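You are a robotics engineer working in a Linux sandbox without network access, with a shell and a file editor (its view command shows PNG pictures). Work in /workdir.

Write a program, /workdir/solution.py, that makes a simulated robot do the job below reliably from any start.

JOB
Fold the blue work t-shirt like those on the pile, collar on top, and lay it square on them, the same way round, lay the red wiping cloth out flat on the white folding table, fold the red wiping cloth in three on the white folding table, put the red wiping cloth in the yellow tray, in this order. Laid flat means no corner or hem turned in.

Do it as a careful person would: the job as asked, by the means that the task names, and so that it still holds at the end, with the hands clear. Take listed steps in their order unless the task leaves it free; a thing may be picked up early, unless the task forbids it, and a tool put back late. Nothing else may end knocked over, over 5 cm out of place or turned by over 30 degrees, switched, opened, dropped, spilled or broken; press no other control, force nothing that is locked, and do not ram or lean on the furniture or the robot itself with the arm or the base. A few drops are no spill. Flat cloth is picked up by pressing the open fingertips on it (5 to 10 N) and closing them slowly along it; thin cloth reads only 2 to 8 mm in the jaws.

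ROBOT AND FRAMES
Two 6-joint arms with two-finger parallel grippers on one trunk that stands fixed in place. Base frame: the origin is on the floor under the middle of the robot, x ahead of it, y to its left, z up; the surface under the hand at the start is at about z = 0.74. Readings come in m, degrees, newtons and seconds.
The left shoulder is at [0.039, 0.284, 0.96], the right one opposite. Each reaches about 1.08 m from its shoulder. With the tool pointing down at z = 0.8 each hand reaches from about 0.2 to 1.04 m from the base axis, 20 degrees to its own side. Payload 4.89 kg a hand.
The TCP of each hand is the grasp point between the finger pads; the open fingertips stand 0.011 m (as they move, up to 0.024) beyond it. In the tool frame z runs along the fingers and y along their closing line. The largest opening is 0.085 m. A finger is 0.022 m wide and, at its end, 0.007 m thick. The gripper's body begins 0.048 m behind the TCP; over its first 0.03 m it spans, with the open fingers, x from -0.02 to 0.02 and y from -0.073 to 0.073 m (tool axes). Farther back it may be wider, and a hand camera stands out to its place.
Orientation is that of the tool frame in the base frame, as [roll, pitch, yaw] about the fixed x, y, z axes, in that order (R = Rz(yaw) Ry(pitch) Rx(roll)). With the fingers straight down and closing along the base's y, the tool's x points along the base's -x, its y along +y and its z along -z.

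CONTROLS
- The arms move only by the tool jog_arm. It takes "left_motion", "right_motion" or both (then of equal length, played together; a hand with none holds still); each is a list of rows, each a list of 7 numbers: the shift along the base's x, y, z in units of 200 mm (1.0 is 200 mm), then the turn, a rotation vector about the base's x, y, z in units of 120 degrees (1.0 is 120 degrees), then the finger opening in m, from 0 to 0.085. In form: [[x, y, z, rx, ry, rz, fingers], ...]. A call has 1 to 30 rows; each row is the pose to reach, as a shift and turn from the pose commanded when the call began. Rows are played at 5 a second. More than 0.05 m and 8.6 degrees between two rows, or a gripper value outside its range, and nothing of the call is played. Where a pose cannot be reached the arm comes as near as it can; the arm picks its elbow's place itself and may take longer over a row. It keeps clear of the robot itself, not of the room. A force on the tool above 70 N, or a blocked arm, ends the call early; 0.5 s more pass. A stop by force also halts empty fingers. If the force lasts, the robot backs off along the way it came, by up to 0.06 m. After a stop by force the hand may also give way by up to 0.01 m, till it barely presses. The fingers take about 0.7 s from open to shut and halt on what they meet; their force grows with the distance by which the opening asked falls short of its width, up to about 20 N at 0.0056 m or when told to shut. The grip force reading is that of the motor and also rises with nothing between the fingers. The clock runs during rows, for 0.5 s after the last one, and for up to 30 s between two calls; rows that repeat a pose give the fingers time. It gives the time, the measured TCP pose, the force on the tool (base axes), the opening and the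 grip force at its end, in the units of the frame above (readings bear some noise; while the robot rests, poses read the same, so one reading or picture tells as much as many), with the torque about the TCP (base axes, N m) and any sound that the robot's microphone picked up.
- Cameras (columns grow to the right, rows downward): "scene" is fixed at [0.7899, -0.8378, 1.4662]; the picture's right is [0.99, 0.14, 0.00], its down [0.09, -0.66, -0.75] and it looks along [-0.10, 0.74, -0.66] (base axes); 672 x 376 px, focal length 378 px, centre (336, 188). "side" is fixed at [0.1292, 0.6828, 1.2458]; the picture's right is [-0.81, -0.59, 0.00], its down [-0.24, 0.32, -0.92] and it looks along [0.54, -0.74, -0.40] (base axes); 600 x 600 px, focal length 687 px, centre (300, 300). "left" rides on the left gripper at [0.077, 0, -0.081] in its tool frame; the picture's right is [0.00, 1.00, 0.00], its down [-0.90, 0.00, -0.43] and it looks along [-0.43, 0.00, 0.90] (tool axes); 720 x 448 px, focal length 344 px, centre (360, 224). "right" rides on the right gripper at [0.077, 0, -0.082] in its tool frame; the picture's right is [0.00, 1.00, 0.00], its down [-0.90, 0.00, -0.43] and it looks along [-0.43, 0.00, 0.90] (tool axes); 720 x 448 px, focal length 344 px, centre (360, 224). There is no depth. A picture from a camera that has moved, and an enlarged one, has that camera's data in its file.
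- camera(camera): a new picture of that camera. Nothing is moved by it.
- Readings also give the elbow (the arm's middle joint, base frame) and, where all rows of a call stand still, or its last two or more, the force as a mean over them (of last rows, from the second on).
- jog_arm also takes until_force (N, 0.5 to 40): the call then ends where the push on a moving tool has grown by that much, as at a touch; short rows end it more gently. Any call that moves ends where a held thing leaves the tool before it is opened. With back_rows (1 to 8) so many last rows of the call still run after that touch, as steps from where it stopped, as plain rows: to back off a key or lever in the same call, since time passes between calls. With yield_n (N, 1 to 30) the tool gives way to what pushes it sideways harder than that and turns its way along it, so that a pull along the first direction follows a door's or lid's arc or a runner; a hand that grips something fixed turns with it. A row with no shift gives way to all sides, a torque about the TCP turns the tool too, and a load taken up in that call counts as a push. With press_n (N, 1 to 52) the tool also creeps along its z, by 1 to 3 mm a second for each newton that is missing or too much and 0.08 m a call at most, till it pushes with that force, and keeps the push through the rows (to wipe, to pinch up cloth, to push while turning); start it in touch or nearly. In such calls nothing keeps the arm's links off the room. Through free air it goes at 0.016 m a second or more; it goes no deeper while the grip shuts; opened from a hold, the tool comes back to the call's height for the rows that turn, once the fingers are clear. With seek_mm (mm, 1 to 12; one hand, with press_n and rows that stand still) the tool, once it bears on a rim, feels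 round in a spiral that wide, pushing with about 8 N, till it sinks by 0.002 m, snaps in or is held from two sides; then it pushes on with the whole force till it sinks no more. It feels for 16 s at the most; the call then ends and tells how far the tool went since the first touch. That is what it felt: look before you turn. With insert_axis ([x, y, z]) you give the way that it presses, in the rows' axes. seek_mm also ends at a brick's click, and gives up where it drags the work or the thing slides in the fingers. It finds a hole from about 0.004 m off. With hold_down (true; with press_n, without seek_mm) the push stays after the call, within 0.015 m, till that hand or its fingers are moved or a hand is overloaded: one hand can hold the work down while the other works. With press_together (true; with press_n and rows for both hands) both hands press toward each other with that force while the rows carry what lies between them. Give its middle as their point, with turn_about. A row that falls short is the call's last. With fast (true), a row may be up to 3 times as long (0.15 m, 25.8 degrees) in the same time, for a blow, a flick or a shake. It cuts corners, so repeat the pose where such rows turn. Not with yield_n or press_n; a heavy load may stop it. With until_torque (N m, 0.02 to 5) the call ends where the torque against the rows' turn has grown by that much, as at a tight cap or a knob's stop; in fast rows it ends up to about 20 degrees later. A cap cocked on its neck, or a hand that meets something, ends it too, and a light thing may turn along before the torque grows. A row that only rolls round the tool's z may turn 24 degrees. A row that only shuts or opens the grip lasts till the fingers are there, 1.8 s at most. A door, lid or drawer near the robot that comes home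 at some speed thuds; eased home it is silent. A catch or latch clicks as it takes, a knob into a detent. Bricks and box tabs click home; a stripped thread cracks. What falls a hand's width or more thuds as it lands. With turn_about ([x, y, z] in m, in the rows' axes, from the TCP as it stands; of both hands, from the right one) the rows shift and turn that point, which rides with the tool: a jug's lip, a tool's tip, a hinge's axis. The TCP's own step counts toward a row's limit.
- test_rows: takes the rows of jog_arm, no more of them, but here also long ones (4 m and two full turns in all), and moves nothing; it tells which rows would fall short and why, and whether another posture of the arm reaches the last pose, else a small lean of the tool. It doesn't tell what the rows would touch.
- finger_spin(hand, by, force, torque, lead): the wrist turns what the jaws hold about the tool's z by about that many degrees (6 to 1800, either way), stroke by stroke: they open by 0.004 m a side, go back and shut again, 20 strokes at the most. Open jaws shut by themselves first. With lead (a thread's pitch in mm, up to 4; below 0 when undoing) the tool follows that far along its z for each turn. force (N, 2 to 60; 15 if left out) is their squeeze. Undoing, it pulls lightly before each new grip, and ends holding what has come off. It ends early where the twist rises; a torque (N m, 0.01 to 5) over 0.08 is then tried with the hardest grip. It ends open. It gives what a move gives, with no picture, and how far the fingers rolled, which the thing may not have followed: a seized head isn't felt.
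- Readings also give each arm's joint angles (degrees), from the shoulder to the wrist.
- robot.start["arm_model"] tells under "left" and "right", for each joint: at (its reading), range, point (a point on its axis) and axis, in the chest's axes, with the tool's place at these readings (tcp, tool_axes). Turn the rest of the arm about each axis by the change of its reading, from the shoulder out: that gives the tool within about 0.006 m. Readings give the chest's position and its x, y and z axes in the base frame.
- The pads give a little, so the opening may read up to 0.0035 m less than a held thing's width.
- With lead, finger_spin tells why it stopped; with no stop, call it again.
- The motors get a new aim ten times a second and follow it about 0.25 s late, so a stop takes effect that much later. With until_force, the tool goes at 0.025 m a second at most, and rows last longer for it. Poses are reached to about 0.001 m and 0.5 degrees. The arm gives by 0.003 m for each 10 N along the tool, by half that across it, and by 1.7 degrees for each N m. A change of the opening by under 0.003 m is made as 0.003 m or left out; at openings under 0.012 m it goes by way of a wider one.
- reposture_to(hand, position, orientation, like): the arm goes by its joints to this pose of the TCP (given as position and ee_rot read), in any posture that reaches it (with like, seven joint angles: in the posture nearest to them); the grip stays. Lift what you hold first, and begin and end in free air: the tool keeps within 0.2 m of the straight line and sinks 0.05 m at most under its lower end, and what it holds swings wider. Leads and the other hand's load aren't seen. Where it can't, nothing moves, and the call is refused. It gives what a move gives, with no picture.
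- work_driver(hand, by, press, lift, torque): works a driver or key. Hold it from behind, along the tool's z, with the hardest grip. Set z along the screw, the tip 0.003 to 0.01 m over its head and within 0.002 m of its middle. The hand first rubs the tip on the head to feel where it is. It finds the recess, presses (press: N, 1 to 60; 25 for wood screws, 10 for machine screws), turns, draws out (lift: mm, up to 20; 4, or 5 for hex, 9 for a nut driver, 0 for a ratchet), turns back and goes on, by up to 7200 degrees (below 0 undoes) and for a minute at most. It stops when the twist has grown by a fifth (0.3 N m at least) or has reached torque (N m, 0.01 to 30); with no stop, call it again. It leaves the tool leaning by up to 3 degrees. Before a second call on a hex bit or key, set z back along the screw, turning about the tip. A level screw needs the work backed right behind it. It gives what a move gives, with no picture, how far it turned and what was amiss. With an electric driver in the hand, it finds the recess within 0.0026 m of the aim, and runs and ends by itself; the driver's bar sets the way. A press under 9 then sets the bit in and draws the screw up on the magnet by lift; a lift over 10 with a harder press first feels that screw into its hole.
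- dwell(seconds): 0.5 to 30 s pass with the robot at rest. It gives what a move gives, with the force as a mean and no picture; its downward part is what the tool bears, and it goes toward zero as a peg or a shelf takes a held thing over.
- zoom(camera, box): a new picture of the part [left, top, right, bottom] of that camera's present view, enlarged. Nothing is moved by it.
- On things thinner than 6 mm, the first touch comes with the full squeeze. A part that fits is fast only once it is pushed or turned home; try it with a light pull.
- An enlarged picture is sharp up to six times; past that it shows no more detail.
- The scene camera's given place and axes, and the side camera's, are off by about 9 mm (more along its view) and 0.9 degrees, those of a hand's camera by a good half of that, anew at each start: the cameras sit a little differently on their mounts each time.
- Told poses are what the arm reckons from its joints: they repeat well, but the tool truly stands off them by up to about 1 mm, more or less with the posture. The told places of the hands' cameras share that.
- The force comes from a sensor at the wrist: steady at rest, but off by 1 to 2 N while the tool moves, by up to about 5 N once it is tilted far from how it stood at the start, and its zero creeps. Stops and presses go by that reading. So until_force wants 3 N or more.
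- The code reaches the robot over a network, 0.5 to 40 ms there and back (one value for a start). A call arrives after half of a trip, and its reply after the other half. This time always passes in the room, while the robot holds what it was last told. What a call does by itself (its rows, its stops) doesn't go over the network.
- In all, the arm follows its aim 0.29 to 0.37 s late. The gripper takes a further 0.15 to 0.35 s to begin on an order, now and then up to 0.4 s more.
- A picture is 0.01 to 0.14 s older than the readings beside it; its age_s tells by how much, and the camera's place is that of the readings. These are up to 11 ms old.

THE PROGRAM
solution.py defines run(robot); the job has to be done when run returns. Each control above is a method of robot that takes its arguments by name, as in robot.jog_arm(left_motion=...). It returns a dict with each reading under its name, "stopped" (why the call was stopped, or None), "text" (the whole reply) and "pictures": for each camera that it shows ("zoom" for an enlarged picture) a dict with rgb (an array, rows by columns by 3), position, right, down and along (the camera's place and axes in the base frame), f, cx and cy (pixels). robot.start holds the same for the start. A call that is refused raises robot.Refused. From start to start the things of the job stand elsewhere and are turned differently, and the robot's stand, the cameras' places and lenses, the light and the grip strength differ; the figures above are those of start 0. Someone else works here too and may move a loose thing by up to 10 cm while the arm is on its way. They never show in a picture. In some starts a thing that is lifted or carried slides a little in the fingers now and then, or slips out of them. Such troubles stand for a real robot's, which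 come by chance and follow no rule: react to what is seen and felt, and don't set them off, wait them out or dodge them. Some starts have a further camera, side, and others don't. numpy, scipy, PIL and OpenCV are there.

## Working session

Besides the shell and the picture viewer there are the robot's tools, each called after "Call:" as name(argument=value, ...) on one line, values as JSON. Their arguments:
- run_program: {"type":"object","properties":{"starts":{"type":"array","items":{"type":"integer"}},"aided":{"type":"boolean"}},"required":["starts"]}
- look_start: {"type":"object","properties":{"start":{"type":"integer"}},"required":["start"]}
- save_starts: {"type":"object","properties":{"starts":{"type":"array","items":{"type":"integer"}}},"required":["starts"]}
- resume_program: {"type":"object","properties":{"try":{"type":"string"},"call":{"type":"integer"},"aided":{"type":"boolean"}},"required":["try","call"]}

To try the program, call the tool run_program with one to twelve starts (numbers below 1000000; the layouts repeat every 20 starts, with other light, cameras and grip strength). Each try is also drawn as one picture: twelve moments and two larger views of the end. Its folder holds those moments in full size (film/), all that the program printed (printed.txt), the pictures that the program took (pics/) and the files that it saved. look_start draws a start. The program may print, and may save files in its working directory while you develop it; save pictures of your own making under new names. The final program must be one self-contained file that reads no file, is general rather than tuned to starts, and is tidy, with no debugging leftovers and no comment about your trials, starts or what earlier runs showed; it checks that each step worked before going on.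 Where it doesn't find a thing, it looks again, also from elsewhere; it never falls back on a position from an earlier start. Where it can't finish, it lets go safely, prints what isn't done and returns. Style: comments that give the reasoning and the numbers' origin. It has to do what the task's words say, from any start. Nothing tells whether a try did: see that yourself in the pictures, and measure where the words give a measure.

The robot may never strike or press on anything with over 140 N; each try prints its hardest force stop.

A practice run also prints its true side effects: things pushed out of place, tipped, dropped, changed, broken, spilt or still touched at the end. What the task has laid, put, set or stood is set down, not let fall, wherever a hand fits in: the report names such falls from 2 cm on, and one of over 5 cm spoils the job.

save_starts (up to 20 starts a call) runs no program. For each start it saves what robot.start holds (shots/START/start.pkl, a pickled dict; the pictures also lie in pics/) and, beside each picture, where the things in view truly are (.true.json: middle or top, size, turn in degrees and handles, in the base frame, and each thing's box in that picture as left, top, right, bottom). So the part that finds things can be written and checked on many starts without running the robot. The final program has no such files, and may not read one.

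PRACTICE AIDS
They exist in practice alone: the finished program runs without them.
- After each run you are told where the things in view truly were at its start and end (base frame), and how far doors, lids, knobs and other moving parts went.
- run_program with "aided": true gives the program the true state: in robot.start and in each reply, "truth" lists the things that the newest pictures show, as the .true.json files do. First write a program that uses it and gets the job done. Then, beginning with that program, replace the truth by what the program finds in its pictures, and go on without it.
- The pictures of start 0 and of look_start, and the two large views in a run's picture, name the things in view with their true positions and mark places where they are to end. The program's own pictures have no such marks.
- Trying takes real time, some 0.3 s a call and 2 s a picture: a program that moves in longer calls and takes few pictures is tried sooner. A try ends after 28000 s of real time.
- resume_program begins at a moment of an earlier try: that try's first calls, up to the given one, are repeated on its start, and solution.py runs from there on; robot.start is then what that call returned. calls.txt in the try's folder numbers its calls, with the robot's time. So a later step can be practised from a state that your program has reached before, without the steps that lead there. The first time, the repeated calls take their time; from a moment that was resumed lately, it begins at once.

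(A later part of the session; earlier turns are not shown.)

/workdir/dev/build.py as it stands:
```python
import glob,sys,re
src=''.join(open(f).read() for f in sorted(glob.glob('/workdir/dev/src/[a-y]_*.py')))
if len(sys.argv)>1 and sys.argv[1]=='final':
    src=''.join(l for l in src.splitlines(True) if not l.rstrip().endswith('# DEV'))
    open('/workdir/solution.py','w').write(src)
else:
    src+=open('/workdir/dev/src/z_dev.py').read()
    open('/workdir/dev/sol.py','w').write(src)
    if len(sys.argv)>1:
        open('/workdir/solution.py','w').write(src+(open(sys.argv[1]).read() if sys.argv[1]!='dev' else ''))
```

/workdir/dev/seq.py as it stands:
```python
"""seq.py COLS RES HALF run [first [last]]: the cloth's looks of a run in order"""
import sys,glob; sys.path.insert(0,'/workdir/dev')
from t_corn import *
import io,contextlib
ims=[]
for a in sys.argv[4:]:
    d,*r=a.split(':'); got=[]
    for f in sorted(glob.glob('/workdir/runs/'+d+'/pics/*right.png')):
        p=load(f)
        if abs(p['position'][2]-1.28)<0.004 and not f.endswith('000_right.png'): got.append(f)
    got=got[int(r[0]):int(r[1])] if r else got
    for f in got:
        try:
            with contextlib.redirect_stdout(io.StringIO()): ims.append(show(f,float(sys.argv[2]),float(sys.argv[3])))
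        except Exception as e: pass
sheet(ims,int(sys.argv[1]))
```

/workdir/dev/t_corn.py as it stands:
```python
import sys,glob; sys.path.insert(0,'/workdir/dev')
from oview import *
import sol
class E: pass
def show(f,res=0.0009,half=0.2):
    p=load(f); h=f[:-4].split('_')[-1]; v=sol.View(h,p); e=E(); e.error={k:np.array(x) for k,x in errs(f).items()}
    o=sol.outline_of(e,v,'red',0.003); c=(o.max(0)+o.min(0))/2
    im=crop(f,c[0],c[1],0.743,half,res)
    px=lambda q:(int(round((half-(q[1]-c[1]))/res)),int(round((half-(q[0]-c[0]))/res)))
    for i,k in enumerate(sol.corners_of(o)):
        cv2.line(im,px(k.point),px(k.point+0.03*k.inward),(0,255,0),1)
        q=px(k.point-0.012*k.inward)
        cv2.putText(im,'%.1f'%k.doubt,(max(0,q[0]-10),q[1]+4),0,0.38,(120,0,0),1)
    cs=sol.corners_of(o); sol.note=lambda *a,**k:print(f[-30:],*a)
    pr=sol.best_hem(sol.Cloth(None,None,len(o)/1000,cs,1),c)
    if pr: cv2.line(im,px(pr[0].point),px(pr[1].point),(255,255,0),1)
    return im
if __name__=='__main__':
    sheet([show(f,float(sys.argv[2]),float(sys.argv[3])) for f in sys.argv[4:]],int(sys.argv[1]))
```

Call:
resume_program(try="069_start14", call=108, aided=true)

```text
start 14: the program ran to its end; ended at 295 s after 21 calls; force stops 0; side effects: none; picture: runs/071_start14/film.png
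truly, at the start (base frame, m): blue work t-shirt middle [0.718, 0.16, 0.742], its own corners (two of the hem, then the upper outer ends) [[0.351, 0.409, 0.742], [0.351, -0.089, 0.742], [0.901, -0.202, 0.741], [0.9, 0.522, 0.741]], the middle of its top edge [1.031, 0.16, 0.742], 100% lying open; red wiping cloth middle [0.583, -0.209, 0.756], its own corners [[0.522, -0.156, 0.741], [0.476, -0.246, 0.741], [0.714, -0.249, 0.741], [0.579, -0.102, 0.741]], 34% lying open; white folding table top [0.705, 0.163, 0.74], turned 90.0 degrees; wiper tray top [0.883, -0.418, 0.744], turned 87.0 degrees; yellow tray middle [0.883, -0.418, 0.755], turned 87.0 degrees; green lead middle [0.571, -0.61, 0.743]; green plug middle [0.461, -0.578, 0.747], turned 90.0 degrees; folded blue t-shirt middle [0.555, 0.613, 0.769], turned -89.0 degrees
truly, at the end (base frame, m): blue work t-shirt middle [0.824, 0.559, 0.786], its own corners (two of the hem, then the upper outer ends) [[0.783, 0.517, 0.741], [0.865, 0.612, 0.742], [0.855, 0.572, 0.741], [0.772, 0.681, 0.741]], the middle of its top edge [0.883, 0.556, 0.741], 13% lying open; red wiping cloth middle [0.693, 0.074, 0.741], its own corners [[0.533, 0.197, 0.741], [0.577, -0.045, 0.741], [0.851, -0.048, 0.741], [0.817, 0.213, 0.757]], 98% lying open; white folding table top [0.705, 0.163, 0.74], turned 90.0 degrees; wiper tray top [0.883, -0.418, 0.744], turned 87.0 degrees; folded blue t-shirt middle [0.555, 0.613, 0.769], turned -89.0 degrees; folded blue t-shirt middle [0.56, 0.619, 0.75], turned -92.0 degrees
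cloth [0.732 0.01 ] area 0.0717 box 2.25 0.28 0.269 fill 0.95 shade 0.90 corners 0.7 1.7 1.7 5.0
apart 0.178 body -1.
cloth [0.682 0.062] area 0.0763 box 0. 0.294 0.266 fill 0.976 shade 0.89 corners 0.4 0.6 3.1 3.3
run:1296 | wipe_corners:975 | move:185 Interrupted('stopped in row 2 (left hand): the arm was blocked (arm near the other arm); the commanded pose is now the measured one')
```

```bash
cd /workdir; python3 dev/cl.py runs/071*; grep press_n runs/071*/log.txt | cut -c1-110 | head -8; python3 dev/build.py; python3 dev/seq.py 6 0.0014 0.2 071_start14:1:12
```

```text
start14 717 L-17 763c3.3(25)
260.9 real  21 rows  3 l [0.626 0.093 0.744] err 0.001 F [-1.4, 0.3, 6.8] gap 0.0023 r [ 0.624 -0.082  0.743] 
281.5 real   3 rows  5 r [0.59  0.183 0.743] err 0.002 F [-2.0, 0.1, 9.0] gap 0.0000 {'press_n': 9, 'insert_ax
284.6 real   7 rows 12 l [0.868 0.18  0.742] err 0.015 F [-44.5, -0.2, 7.4] gap 0.0000 {'press_n': 2, 'insert_
289.0 real   4 rows  5 l [0.775 0.182 0.742] err 0.003 F [-1.6, 0.0, 10.0] gap 0.0000 {'press_n': 9, 'insert_a
292.1 real   7 rows 12 r [0.48  0.181 0.741] err 0.004 F [2.6, 0.1, 3.8] gap 0.0000 {'press_n': 2, 'insert_axi
```

View /workdir/dev/m.png

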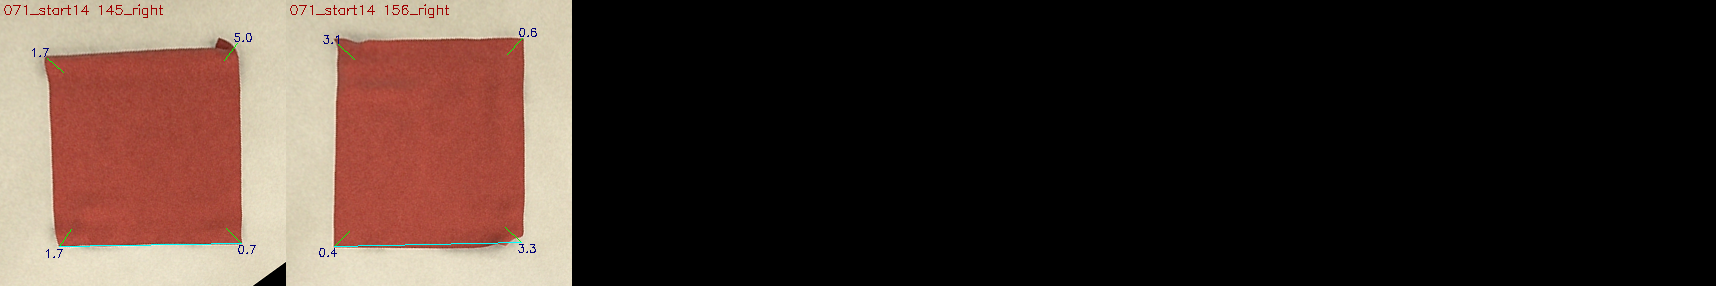

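```bash
cd /workdir/dev; wc -l src/*.py; cat build.py; cat src/a_motion.py
```

```text
  222 src/a_motion.py
  236 src/b_sight.py
  246 src/c_shirt.py
  357 src/d_cloth.py
  138 src/e_tray.py
   30 src/f_run.py
   56 src/z_dev.py
 1285 total
import glob,sys,re
src=''.join(open(f).read() for f in sorted(glob.glob('/workdir/dev/src/[a-y]_*.py')))
if len(sys.argv)>1 and sys.argv[1]=='final':
    src=''.join(l for l in src.splitlines(True) if not l.rstrip().endswith('# DEV'))
    open('/workdir/solution.py','w').write(src)
else:
    src+=open('/workdir/dev/src/z_dev.py').read()
    open('/workdir/dev/sol.py','w').write(src)
    if len(sys.argv)>1:
        open('/workdir/solution.py','w').write(src+(open(sys.argv[1]).read() if sys.argv[1]!='dev' else ''))
from collections import namedtuple
from contextlib import suppress
from itertools import combinations, takewhile

import cv2
import numpy as np
from scipy import ndimage
from scipy.optimize import least_squares
from scipy.spatial.transform import Rotation

HANDS = ("left", "right")
SIDES = {"left": 1, "right": -1}
TABLE = 0.74        # height of the table top, from the robot's description
OPEN = 0.085        # the largest finger opening
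SHOULDERS = {"left": np.array([0.06, 0.42]), "right": np.array([0.06, -0.42])}   # the arms' upright axes
UP = np.array([0.0, 0.0, 1.0])

STEPS = FOLD_SHIRT, LAY_FLAT, FOLD_CLOTH, INTO_TRAY = (
    "fold the t-shirt and lay it square on the pile", "lay the wiping cloth out flat",
    "fold the wiping cloth in three", "put the wiping cloth in the tray")


class Unfinished(Exception):
    """A step of the job can't be done."""


class Interrupted(Exception):
    """A move ended early: by force, out of reach, or because the cloth left the fingers."""


# ---------------------------------------------------------------------------- geometry

def heading(degrees):
    return np.array([np.cos(np.radians(degrees)), np.sin(np.radians(degrees))])


def bearing(vector):
    return np.degrees(np.arctan2(vector[1], vector[0]))


def wrapped(degrees):
    return (degrees + 180) % 360 - 180


def at(xy, height):
    """The point that lies `height` above the table at xy."""
    return np.array([xy[0], xy[1], TABLE + height])


class Frame:
    """Level axes laid on a thing: u runs along `yaw`, v to the left of it."""

    def __init__(self, origin, yaw):
        self.origin, self.yaw = np.array(origin[:2], float), yaw
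        self.u, self.v = heading(yaw), heading(yaw + 90)

    def place(self, u, v):
        return self.origin + u * self.u + v * self.v

    def local(self, points):
        return (points - self.origin) @ self.u, (points - self.origin) @ self.v


def tool(yaw=0.0, lean=0.0, roll=0.0):
    """Fingers down, closing across the heading `yaw`, the hand camera behind them.

    `lean` swings the fingertips along that heading, `roll` to its left.
    """
    return Rotation.from_euler("ZXY", [yaw, roll, 180 - lean], degrees=True)


def wrist_yaw(hand, turn):
    """The tool's heading, counted from the middle of what the last joint allows over the table."""
    _, _, sine, cosine = (turn * tool().inv()).as_quat()
    return wrapped(2 * bearing((cosine, sine)) + 25 * SIDES[hand])


def swing_between(hand, start, goal):
    """The rotation vector from one turn to another: the long way round where the last joint would run out."""
    swing = (goal * start.inv()).as_rotvec(degrees=True)
    if abs(wrist_yaw(hand, goal) - wrist_yaw(hand, start)) > 180:
        swing *= 1 - 360 / np.linalg.norm(swing)
    return swing


# ---------------------------------------------------------------------------- moving

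TIP = 0.0245        # the shut fingertips stand this far beyond the TCP
ROW_STEP = 0.045    # with the TCP's swing about the tips, under the 0.05 m that a row may take
ROW_TURN = 8.3      # under the 8.6 degrees that a row may take

# A hand's pose by the place of its shut fingertips. None keeps what the hand has.
Pose = namedtuple("Pose", "tip turn gap", defaults=(None, None, None))


def touching(point, turn, gap):
    """The pose in which the lowest edge of fingers opened by `gap` is at `point`."""
    # The fingers swing on links: wide open they end 0.011 m beyond the TCP.
    shorter = TIP - np.interp(gap, [0, 0.02, 0.05, 0.07, OPEN], [TIP, 0.0238, 0.0205, 0.016, 0.011])
    across, _, along = turn.as_matrix().T
    # A leaning finger, 0.022 m wide, meets the table with a corner.
    return Pose(point + shorter * along + 0.011 * abs(across[2]) * UP, turn, gap)


def from_above(grip):
    """The way down to just over a grip."""
    return [grip._replace(tip=grip.tip - 0.15 * grip.turn.apply(UP)), grip._replace(tip=grip.tip + 0.03 * UP)]


class Arms:
    """Both arms, moved through lists of poses in the base frame."""

    def __init__(self, robot):
        self.robot = robot
        self.reading = robot.start
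        self.asked = {hand: 0.0 if robot.start[hand + "_gripper_force"] > 10 else min(self.gap(hand), OPEN)
                      for hand in HANDS}

    def turn(self, hand):
        return Rotation.from_euler("xyz", self.reading[hand + "_ee_rot"], degrees=True)

    def tip(self, hand):
        return self.reading[hand + "_position"] + TIP * self.turn(hand).apply(UP)

    def gap(self, hand):
        return self.reading[hand + "_finger_gap"]

    def pose(self, hand):
        return Pose(self.tip(hand), self.turn(hand), self.asked[hand])

    def _rows(self, ways, step):
        """Cuts the hands' ways into rows; the hands pass their n-th poses together."""
        now = {hand: self.pose(hand) for hand in ways}
        rows = {hand: [now[hand]] for hand in ways}
        for poses in zip(*ways.values()):
            goal = {hand: Pose(*(old if new is None else new for old, new in zip(now[hand], pose)))
                    for hand, pose in zip(ways, poses)}
            swing = {hand: swing_between(hand, now[hand].turn, goal[hand].turn) for hand in ways}
            count = max(max(np.linalg.norm(goal[hand].tip - now[hand].tip) / step,
                            np.linalg.norm(swing[hand]) / ROW_TURN, 1) for hand in ways)
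            for hand in ways:
                a, b = now[hand], goal[hand]
                rows[hand] += [Pose(a.tip + k * (b.tip - a.tip),
                                    Rotation.from_rotvec(k * swing[hand], degrees=True) * a.turn,
                                    a.gap + k * (b.gap - a.gap))
                               for k in np.linspace(0, 1, int(np.ceil(count)) + 1)[1:]]
            now = goal
        return rows

    @staticmethod
    def _encode(start, pose):
        shift = pose.tip - start.tip - TIP * (pose.turn.apply(UP) - start.turn.apply(UP))
        swing = (pose.turn * start.turn.inv()).as_rotvec(degrees=True)
        return [*map(float, shift / 0.2), *map(float, swing / 120), float(np.clip(pose.gap, 0, OPEN))]

    def move(self, step=ROW_STEP, feel=None, **ways):
        """Moves the named hands, each to a pose or through a list of poses.

        `feel` holds jog_arm's force options; such a move may end anywhere on its way.
        Any other move that doesn't arrive raises Interrupted.
        """
        ways = {hand: way if isinstance(way, list) else [way] for hand, way in ways.items()}
        longest = max(map(len, ways.values()))
        rows = self._rows({hand: way + [Pose()] * (longest - len(way)) for hand, way in ways.items()}, step)
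        while len(next(iter(rows.values()))) > 1:
            # A call takes 30 rows, and its turns are told from its start, so they stay under half a circle.
            count = min(len(list(takewhile(lambda pose: (pose.turn * poses[0].turn.inv()).magnitude() < 2.9, poses[:31])))
                        for poses in rows.values())
            part = {hand: poses[:count] for hand, poses in rows.items()}
            rows = {hand: poses[count - 1:] for hand, poses in rows.items()}
            motions = {hand + "_motion": [self._encode(poses[0], pose) for pose in poses[1:]]
                       for hand, poses in part.items()}
            self.reading = self.robot.jog_arm(**motions, **(feel or {}))
            self.asked.update({hand: poses[-1].gap for hand, poses in part.items()})
            trace(self, part, feel)  # DEV
            stopped = self.reading["stopped"]
            if stopped and "left the tool" in stopped and all(self.asked[hand] > 0 for hand in part):
                # Cloth that only lay against open fingers has come away from them: go on from here.
                passed = np.argmin(np.sum([[np.linalg.norm(self.tip(hand) - pose.tip) for pose in poses[1:]]
                                           for hand, poses in part.items()], axis=0))
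                return self.move(step, feel, **{hand: part[hand][1 + passed:] + rows[hand][1:] for hand in part})
            if stopped and feel and "left the tool" not in stopped:
                return
            if stopped:
                raise Interrupted(stopped)
            if not feel and any(np.linalg.norm(self.tip(hand) - poses[-1].tip) > 0.02 for hand, poses in part.items()):
                raise Interrupted("a pose was out of reach")

    def follow(self, *stations, **options):
        """Moves both hands through stations, each of which gives a pose for either hand."""
        self.move(**{hand: [poses[hand] for poses in stations] for hand in HANDS}, **options)

    def holds(self, hand):
        """Empty fingers read under 1 mm; pinched cloth reads 2 to 8 mm."""
        return self.asked[hand] == 0 and self.gap(hand) > 0.0012

    def pinch(self, **poses):
        """From `poses` just over flat cloth: presses the open fingertips on it and shuts them slowly."""
        self.move(step=0.025, **poses)
        closing = {hand: [Pose(gap=pose.gap * share) for share in (1, 0.5, 0)]
                   for hand, pose in poses.items()}
        self.move(feel=dict(press_n=7, insert_axis=[0, 0, -1]), **closing)   # the middle of 5 to 10 N
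        return all(self.holds(hand) for hand in poses)

    def pinch_from_above(self, **poses):
        """Comes down along the fingers and pinches; raises Interrupted if a hand stays empty."""
        self.move(**{hand: from_above(pose) for hand, pose in poses.items()})
        if not self.pinch(**poses):
            raise Interrupted("a pinch stayed empty")

    def let_go(self):
        """Sets down what the hands hold, wherever they are, and raises them clear."""
        def try_move(force, ways):
            # A slip may be told of once more in the next call, which it ends.
            for _ in range(3 if ways else 0):
                with suppress(Interrupted):
                    return self.move(feel=dict(until_force=force), **ways)

        try_move(6, {hand: Pose(at(self.tip(hand), 0.015)) for hand in HANDS if self.holds(hand)})
        try_move(40, {hand: [Pose(gap=max(self.asked[hand], 0.04))] * 4 for hand in HANDS})
        try_move(40, {hand: Pose(self.tip(hand) + np.r_[0.04 * heading(bearing(SHOULDERS[hand] - self.tip(hand)[:2])),
                                                       max(0, TABLE + 0.12 - self.tip(hand)[2])]) for hand in HANDS})
```

```bash
cd /workdir/dev; cat src/d_cloth.py
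```

```text
# ---------------------------------------------------------------------------- the wiping cloth

# A pointed place on an outline, `run` along it: `inward` halves its angle, `doubt` is 0 for a clean right angle.
Corner = namedtuple("Corner", "point run inward doubt")
Cloth = namedtuple("Cloth", "mask box girth corners shade")
NIP = 0.06          # the opening from which a corner is pinched
INSET = 0.04        # a grip this far along the hem leaves the corner's tip free, so it isn't creased
LIGHTLY = dict(press_n=4, insert_axis=[0, 0, -1])   # enough for the fingertips to take spread cloth along
FULL_AREA = 0.0765  # the outline of the cloth, 0.295 by 0.26 m, when it is spread out
TRAY_RIM, TRAY_FLOOR = 0.03, 0.004   # heights of a shallow plastic tray


def outline_of(eyes, view, colour, height):
    """The outline of the picture's largest patch of this colour, as points 1 mm apart on the table."""
    contours, _ = cv2.findContours(view.colour[colour].astype(np.uint8), cv2.RETR_EXTERNAL, cv2.CHAIN_APPROX_NONE)
    if not contours:
        return None
    pixels = ndimage.gaussian_filter1d(max(contours, key=cv2.contourArea)[:, 0].astype(float), 1, axis=0, mode="wrap")
    points = view.points(np.r_[pixels, pixels[:1]], height, eyes.error[view.hand])[:, :2]
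    run = np.r_[0, np.cumsum(np.linalg.norm(np.diff(points, axis=0), axis=1))]
    return np.column_stack([np.interp(np.arange(0, run[-1], 0.001), run, column) for column in points.T])


def corners_of(outline):
    """The outline's pointed places, those most like a corner of the cloth first.

    A corner has two straight sides at a right angle; where a fold sticks out, it is rounded.
    The sides are tried close to the point and, for a corner whose very tip is turned in, farther off.
    """
    corners = []
    for near, far in ((4, 26), (22, 60)):   # mm along the outline
        reach = (near + far) // 2
        sharp = (bearing((np.roll(outline, reach, axis=0) - outline).T)
                 - bearing((np.roll(outline, -reach, axis=0) - outline).T)) % 360
        for k in np.flatnonzero((sharp == ndimage.minimum_filter1d(sharp, 31, mode="wrap")) & (sharp < 135)):
            middles, directions, bend = [], [], 0
            for way in (1, -1):
                side = outline[(k + way * np.arange(near, far)) % len(outline)]
                middles.append(side.mean(axis=0))
                _, spread, axes = np.linalg.svd(side - middles[-1])
                directions.append(axes[0] * np.sign(axes[0] @ (side[-1] - side[0])))
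                bend += spread[1] / np.sqrt(len(side))
            angle = (bearing(directions[1]) - bearing(directions[0])) % 360
            apex = middles[0] + directions[0] * np.linalg.lstsq(np.transpose(directions), middles[1] - middles[0])[0][0]
            missing = np.linalg.norm(apex - outline[k])
            # Straight sides stray by about 0.3 mm in the picture, those of a fold by 1 mm and more.
            doubt = bend / 0.0005 + abs(angle - 90) / 12 + max(missing - 0.003, 0) / 0.008
            corners.append(Corner(apex if missing < 0.022 else outline[k], k / 1000,
                                  heading(bearing(directions[0]) + angle / 2), doubt))
    corners.sort(key=lambda corner: corner.doubt)
    return [corner for k, corner in enumerate(corners)
            if all(np.linalg.norm(corner.point - better.point) > 0.025 for better in corners[:k])]


def hem_toward(corner, point):
    """Which hem of the corner runs toward the point, 1 left or -1 right of `inward`, and by how many degrees it misses."""
    off = wrapped(bearing(point - corner.point) - bearing(corner.inward))
    return np.sign(off), abs(abs(off) - 45)


def best_hem(cloth, near):
    """The two corners, the left one first, that a hem most likely joins; None if there are none.

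    A fold along a hem looks like a hem, so long ones are preferred, and those `near` where a true one was laid.
    """
    pairs = []
    for left, right in combinations(sorted(cloth.corners, key=lambda corner: -corner.point[1]), 2):
        (way, miss), (back, miss_back) = hem_toward(left, right.point), hem_toward(right, left.point)
        length, run = np.linalg.norm(left.point - right.point), abs(left.run - right.run)
        detour = min(run, cloth.girth - run) / length - 1
        doubt = left.doubt + right.doubt + (miss + miss_back) / 15 + detour / 0.15
        # The arms pass each other only if the hem lies more across than along the robot's view.
        usable = (left.point[1] - right.point[1] > 0.7 * length
                  and reaches("left", left.point) and reaches("right", right.point))
        if way != back and length > 0.18 and doubt < 10 and usable:
            away = np.linalg.norm((left.point + right.point) / 2 - near)
            pairs.append((doubt + away / 0.06 - length / 0.04, (left, right), doubt))
    note('pairs', *['%.1f/%.1f' % (p[2], p[0]) for p in pairs])  # DEV
    return min(pairs, key=lambda pair: pair[0])[1] if pairs else None


def darkest_side(light, mask, box):
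    """How bright the table is right beside the box's most shaded side, against 2.5 cm farther out."""
    out = ndimage.distance_transform_edt(~mask) * CELL
    u, v = box.frame.local(MAP)
    u, v = u / box.length, v / box.width
    sides = [(along > 0.25) & (abs(across) < 0.42) for along, across in ((u, v), (-u, v), (v, u), (-v, u))]
    return min(light[side & (abs(out - 0.005) < 0.0019)].mean() / (light[side & (abs(out - 0.025) < 0.005)].mean() + 1e-6)
               for side in sides)


def look_at_cloth(eyes, near):
    mask, view = eyes.find("red", near, 0.003, "the wiping cloth")
    box = fit_box(mask, 0, 45)
    outline = outline_of(eyes, view, "red", 0.003)
    tray = grown(opened(eyes.chart([view], "yellow", 0.02)[0], 0.01), 0.035)
    corners = [corner for corner in corners_of(outline) if not tray[cell_of(corner.point)]]
    shade = darkest_side(eyes.project(view, [view.light], 0.003)[0], mask, box)
    note('cloth', box.frame.origin, 'area %.4f' % area(mask), 'box', box.frame.yaw, box.length, box.width, 'fill', area(mask) / box.length / box.width, 'shade %.2f' % shade, 'corners', *['%.1f' % c.doubt for c in corners[:5]], say=True)  # DEV
    return Cloth(mask, box, len(outline) / 1000, corners, shade)


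def fill(cloth):
    """The share of its rectangle that the cloth covers."""
    return area(cloth.mask) / (cloth.box.length * cloth.box.width)


def squatness(box):
    return min(box.length, box.width) / max(box.length, box.width)


def reaches(hand, point):
    """Whether the hand, pointing down, gets to this place on the table with some room to move."""
    return 0.3 < np.linalg.norm(point - SHOULDERS[hand]) < 0.885


def rest(hand, spot):
    """A pose beside the work at `spot`, out of the other hand's way and view."""
    return Pose(at([0.5, spot[1] + 0.34 * SIDES[hand]], 0.25), tool(-45 * SIDES[hand]), OPEN)


def abreast(frame, u, half, up, gap=None, tilt=0.0, lean=0.0):
    """Both hands on the cross line at u, `half` to either side of the axis, closing along u.

    With `gap` the open fingertips are at the height `up`. With `tilt` the hands lean toward +u,
    the fingertips trailing; with `lean` they lean apart.
    """
    swing = Rotation.from_rotvec(tilt * np.r_[frame.v, 0], degrees=True)
    poses = {hand: Pose(at(frame.place(u, side * half), up), swing * tool(frame.yaw - 90, side * lean))
             for hand, side in SIDES.items()}
    return poses if gap is None else {hand: touching(pose.tip, pose.turn, gap) for hand, pose in poses.items()}


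def corner_grip(hand, corner, hem, lean=15, inset=INSET):
    """The pose that pinches a corner across one of its hems: 1 is the hem to the left of `inward`.

    The outer finger stands just off the hem, so that only the hem's edge is gathered.
    """
    along = Frame(corner.point, bearing(corner.inward) + 45 * hem)
    turn = tool(along.yaw, lean)
    if abs(wrist_yaw(hand, turn)) > 140:
        turn = tool(along.yaw + 180, -lean)
    return touching(at(along.place(inset, -hem * (NIP / 2 - 0.003)), 0.007), turn, NIP)


def drop_corners(arms, *hands):
    arms.move(**{hand: [Pose(gap=NIP)] * 4 + [Pose(arms.tip(hand) + 0.02 * UP), Pose(arms.tip(hand) + 0.1 * UP)]
                 for hand in hands})


def fetch(arms, cloth, spot):
    """Lifts the cloth with one hand from wherever it lies, the tray included, and lays it trailing at `spot`."""
    point = MAP.reshape(-1, 2)[np.argmax(ndimage.distance_transform_edt(cloth.mask))]
    hand, other = ("right", "left") if point[1] < spot[1] + 0.1 else HANDS
    arms.move(**{other: rest(other, spot + [0, 0.1 * SIDES[other]])})
    grip = touching(at(point, 0.03), tool(), NIP)
    arms.pinch_from_above(**{hand: grip})
    arms.move(**{hand: [Pose(grip.tip + 0.08 * UP), Pose(at((point + spot) / 2 - [0.05, 0], 0.27)),
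                        Pose(at(spot - [0, 0.1], 0.25)), Pose(at(spot + [0, 0.03], 0.02))]})
    drop_corners(arms, hand)


def draw_out(arms, eyes, corner, spot, hang):
    """Draws the cloth out by one corner, so that a second one trails beside it, and takes that too.

    With `hang` the cloth is first lifted till it hangs free, which opens what a pull leaves folded.
    Returns what lay_out needs to know of the hold.
    """
    arms.move(right=rest("right", np.minimum(spot, corner.point)))
    grip = corner_grip("left", corner, 1, 0, P["inset"])
    arms.pinch_from_above(left=grip)
    goal = spot + [0, 0.14]
    if hang:
        way = [Pose(at(0.8 * corner.point + 0.2 * goal, 0.15)), Pose(at(goal - [0, 0.33], 0.3), tool(-45, 15)),
               Pose(at(goal - [0, 0.08], 0.04), tool(-45))]
    else:
        way = [Pose(grip.tip + np.r_[-0.03 * corner.inward, 0.04]), Pose(at(goal - [0, 0.02], 0.04), tool(-45))]
    # In the end the hand leans to the left, out of the other one's view.
    arms.move(left=way + [Pose(at(goal, 0.04), tool(0, 0, -25) * tool().inv() * tool(-45))])
    missed = []
    for _ in range(2):
        others = [other for other in look_at_cloth(eyes, goal - [0, 0.2]).corners
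                  if np.linalg.norm(other.point - goal) > 0.12 and reaches("right", other.point)]
        if not others:
            break
        # The cloth trails as a fan. The two next corners lie on its sides, the opposite one inside it.
        fan = [bearing(goal - other.point) for other in others]
        second = others[np.argmin([other.doubt + min(ray - min(fan), max(fan) - ray) / 3
                                   + sum(9 * (np.linalg.norm(other.point - point) < 0.03) for point in missed)
                                   for other, ray in zip(others, fan)])]
        body = hem_toward(second, goal)[0]
        try:
            arms.pinch_from_above(right=corner_grip("right", second, body, 15, P["inset"]))
            return body, tool(-90 if body < 0 else 0)
        except Interrupted:
            missed.append(second.point)
            drop_corners(arms, "right")
    raise Interrupted("no second corner could be taken")


def take_hem(arms, left, right):
    """Pinches the two corners of a hem. Returns what lay_out needs to know of the hold."""
    body = hem_toward(right, left.point)[0]
    inset = np.clip((np.linalg.norm(left.point - right.point) - 0.16) / 2, 0.02, INSET)   # 0.16: room for both hands
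    arms.pinch_from_above(left=corner_grip("left", left, -body, inset=inset),
                          right=corner_grip("right", right, body, inset=inset))
    return body, tool(-90, 15)


def lay_out(arms, spot, body, left_turn, slack, wipe=True):
    """Lifts the cloth by the two corners held and lays it out round `spot`.

    `body` is 1 if the cloth is to trail beyond the hands, -1 if before them. A hem that may be
    `slack` is first drawn taut.
    """
    apart = max(np.linalg.norm((arms.tip("left") - arms.tip("right"))[:2]) + 0.003, 0.14)
    turns = {"left": left_turn, "right": tool(90, 15)}

    def station(ahead, up, apart, gap=None):
        # High up and far out, the hands reach only if they point forward.
        forward = Rotation.from_euler("y", -80 * up * (body > 0), degrees=True)
        return {hand: Pose(at(spot + [body * ahead, side * apart / 2], up), forward * turns[hand], gap)
                for hand, side in SIDES.items()}

    # The cloth is about 0.3 m square: at 0.31 m it hangs clear of the table.
    arms.follow({hand: Pose(arms.tip(hand) + 0.1 * UP) for hand in HANDS}, station(0.17, 0.31, apart))
    if slack and abs(arms.reading["left_wrist_force"][1] - arms.reading["right_wrist_force"][1]) < 5:
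        arms.follow(station(0.17, 0.31, 0.4), step=0.004, feel=dict(until_force=3))
        apart = arms.tip("left")[1] - arms.tip("right")[1] - 0.006   # 0.006: what the arms ran on after the stop
    note('apart', apart, 'body', body, say=True)  # DEV
    arms.follow(*[station(ahead, up, apart)
                  for ahead, up in ((0.17, 0.3), (0.15, 0.23), (-0.13, 0.04), (-0.16, 0.035), (-0.155, 0.01))], step=0.04)
    # Barely open and just over the table, the fingers wipe the pinched ridge out over the hem.
    if wipe:
        arms.follow(*[station(ahead, up, apart, gap) for ahead, up, gap in (
            (-0.155, 0.006, 0.014), (-0.157, 0.004, 0.014), (-0.157, 0.004, 0.014), (-0.18, 0.004, 0.02),
            (-0.215, 0.003, 0.04))], step=0.01)
    drop_corners(arms, *HANDS)


def smooth_out(arms, eyes, cloth, yaw, spot):
    """Slides the cloth along a heading by fingertips on its leading edge: what is turned under behind rolls out."""
    frame = Frame(MAP[cloth.mask].mean(axis=0), yaw)
    u, v = frame.local(MAP[cloth.mask])
    start = frame.place(min(u[abs(v - finger) < 0.005].max(initial=0) for finger in (0.04, -0.04)) - 0.02, 0)
    shift = 0.12 * frame.u   # a fold rolls out in twice its width
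    hand, other = sorted(HANDS, key=lambda hand: np.linalg.norm(start + shift - SHOULDERS[hand]))
    turn = min((tool(frame.yaw + back) for back in (0, 180)), key=lambda turn: abs(wrist_yaw(hand, turn)))
    grip = touching(at(start, 0.006), turn, OPEN)
    arms.move(**{other: rest(other, spot), hand: [Pose()] * (hand == "left") + from_above(grip)})
    arms.move(step=0.025, **{hand: grip})
    arms.move(feel=LIGHTLY, **{hand: [Pose()] * 2})
    arms.move(step=0.02, feel=LIGHTLY, **{hand: Pose(arms.tip(hand) + np.r_[shift, 0])})
    arms.move(**{hand: [Pose(arms.tip(hand) + up * UP) for up in (0.02, 0.1)] + [rest(hand, spot)] * (hand == "left")})
    return look_at_cloth(eyes, frame.origin + shift)


def wipe_corners(arms, eyes, cloth, spot):
    """Wipes outward over each corner while the other hand holds the cloth down: what is turned over on top opens.

    Both hands work on the same side hem, since a pull across the weave would skew the cloth.
    """
    box = cloth.box
    for far, near in (HANDS, HANDS[::-1]):
        ends = {far: 1, near: -1}
        starts = {hand: touching(at(box.frame.place(end * (box.length / 2 - 0.055), SIDES[far] * (box.width / 2 - 0.013)),
                                    0.003), tool(box.frame.yaw, -10 * end), 0.0) for hand, end in ends.items()}
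        over = {hand: start._replace(tip=start.tip + 0.03 * UP) for hand, start in starts.items()}
        arms.move(**{far: [over[far]._replace(tip=over[far].tip + 0.08 * UP), over[far]],
                     near: [over[near]._replace(tip=over[near].tip + [-0.03, 0, 0.08]), over[near]]})
        for hand, other in ((far, near), (near, far)):
            arms.move(step=0.025, **starts)
            arms.move(feel=dict(LIGHTLY, press_n=9, hold_down=True), **{other: [Pose()] * 5})
            stroke = Pose(arms.tip(hand) + np.r_[0.11 * ends[hand] * box.frame.u, 0])
            arms.move(step=0.012, feel=dict(LIGHTLY, press_n=2), **{hand: [Pose(), Pose(), stroke]})
            arms.follow({hand: Pose(arms.tip(hand) + 0.03 * UP) for hand in HANDS}, over)
    arms.follow({hand: Pose(arms.tip(hand) + 0.08 * UP) for hand in HANDS})
    arms.move(left=rest("left", spot))
    return look_at_cloth(eyes, box.frame.origin)


def slide_round(arms, eyes, cloth, turn, goal):
    """Turns the spread cloth by `turn` degrees and brings it to `goal`, with both hands' fingertips laid on it."""
    middle = MAP[cloth.mask].mean(axis=0)

    def station(share, up):
        return abreast(Frame(middle + share * (goal - middle), (share - 0.5) * turn), 0, 0.1, up, OPEN, lean=8)

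    grips = station(0, 0.006)
    arms.move(**{hand: from_above(grip) for hand, grip in grips.items()})
    arms.move(step=0.025, **grips)
    arms.move(feel=LIGHTLY, **{hand: [Pose()] * 2 for hand in HANDS})
    up = 0.006 + np.mean([arms.tip(hand)[2] - grips[hand].tip[2] for hand in HANDS])
    arms.follow(*[station(share, up) for share in np.linspace(0, 1, 16)[1:]], step=0.025, feel=LIGHTLY)
    arms.follow(*[{hand: Pose(arms.tip(hand) + up * UP) for hand in HANDS} for up in (0.02, 0.1)])
    arms.move(left=rest("left", goal))
    return look_at_cloth(eyes, goal)


def openness(cloth):
    return area(cloth.mask) / FULL_AREA


def is_flat(cloth, least=0.975, doubt=2.4):
    """Whether the cloth shows its full area, with a clean corner in all four corners of its rectangle.

    A hem turned in takes 6 % of the area and more; the camera measures it to about 2 %.
    """
    box = cloth.box
    ends = [box.frame.place(u * box.length / 2, v * box.width / 2) for u in (1, -1) for v in (1, -1)]
    return openness(cloth) > least and fill(cloth) > 0.955 and all(
        any(corner.doubt < doubt and np.linalg.norm(corner.point - end) < 0.015 for corner in cloth.corners)
        for end in ends)


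def flatten_cloth(arms, eyes, cloth, spot):
    """Works the cloth till it lies flat at `spot`, or as nearly so as it gets."""
    trailing, shares = 0, []
    for number in range(24):
        # Two lays, one from either end, have brought nothing: folds are caught in the grips, or creased.
        stuck = len(shares) > 2 and shares[-1] < shares[-3] + 0.02
        folded = openness(cloth) < 0.7
        if stuck or folded and len(shares) > 1 and abs(shares[-1] - shares[-2]) < 0.01:
            stuck, shares = True, []
        # The hem that trailed in the last lay is the next to be taken, so that every corner gets its turn.
        pair = None if stuck and folded else best_hem(cloth, cloth.box.frame.origin + [0.14 * trailing, 0])
        corners = [corner for corner in cloth.corners[:3] if reaches("left", corner.point)]
        try:
            if pair or corners:
                trailing, turn = take_hem(arms, *pair) if pair else draw_out(arms, eyes, corners[0], spot, number > 0)
                # Trailing the other way, the cloth comes to lie on its other face, with the creases on top.
                flipped = bool(stuck and pair)
                if flipped: note('flip')  # DEV
                trailing *= -1 if flipped else 1
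                lay_out(arms, spot, trailing, turn, slack=openness(cloth) < 0.9)
                arms.move(left=rest("left", spot))
                cloth = look_at_cloth(eyes, spot - [0.03 * trailing, 0])
                for yaws in ([90 - 90 * trailing] * (not flipped), [90, -90]):
                    if openness(cloth) < 0.65:
                        break
                    for yaw in yaws:
                        note('smooth', say=True)  # DEV
                        cloth = smooth_out(arms, eyes, cloth, yaw, spot)
                    if is_flat(cloth, 0.975 if number < 12 else 0.965, 2.4 if number < 12 else 3):
                        return cloth
                shares.append(openness(cloth))
                continue
            fetch(arms, cloth, spot)
        except Interrupted as trouble:
            note('trouble', trouble, say=True)  # DEV
            arms.let_go()
            shares.append(openness(cloth))
        arms.move(left=rest("left", spot))
        cloth = look_at_cloth(eyes, spot)
    raise Unfinished("the wiping cloth doesn't lie flat")
```

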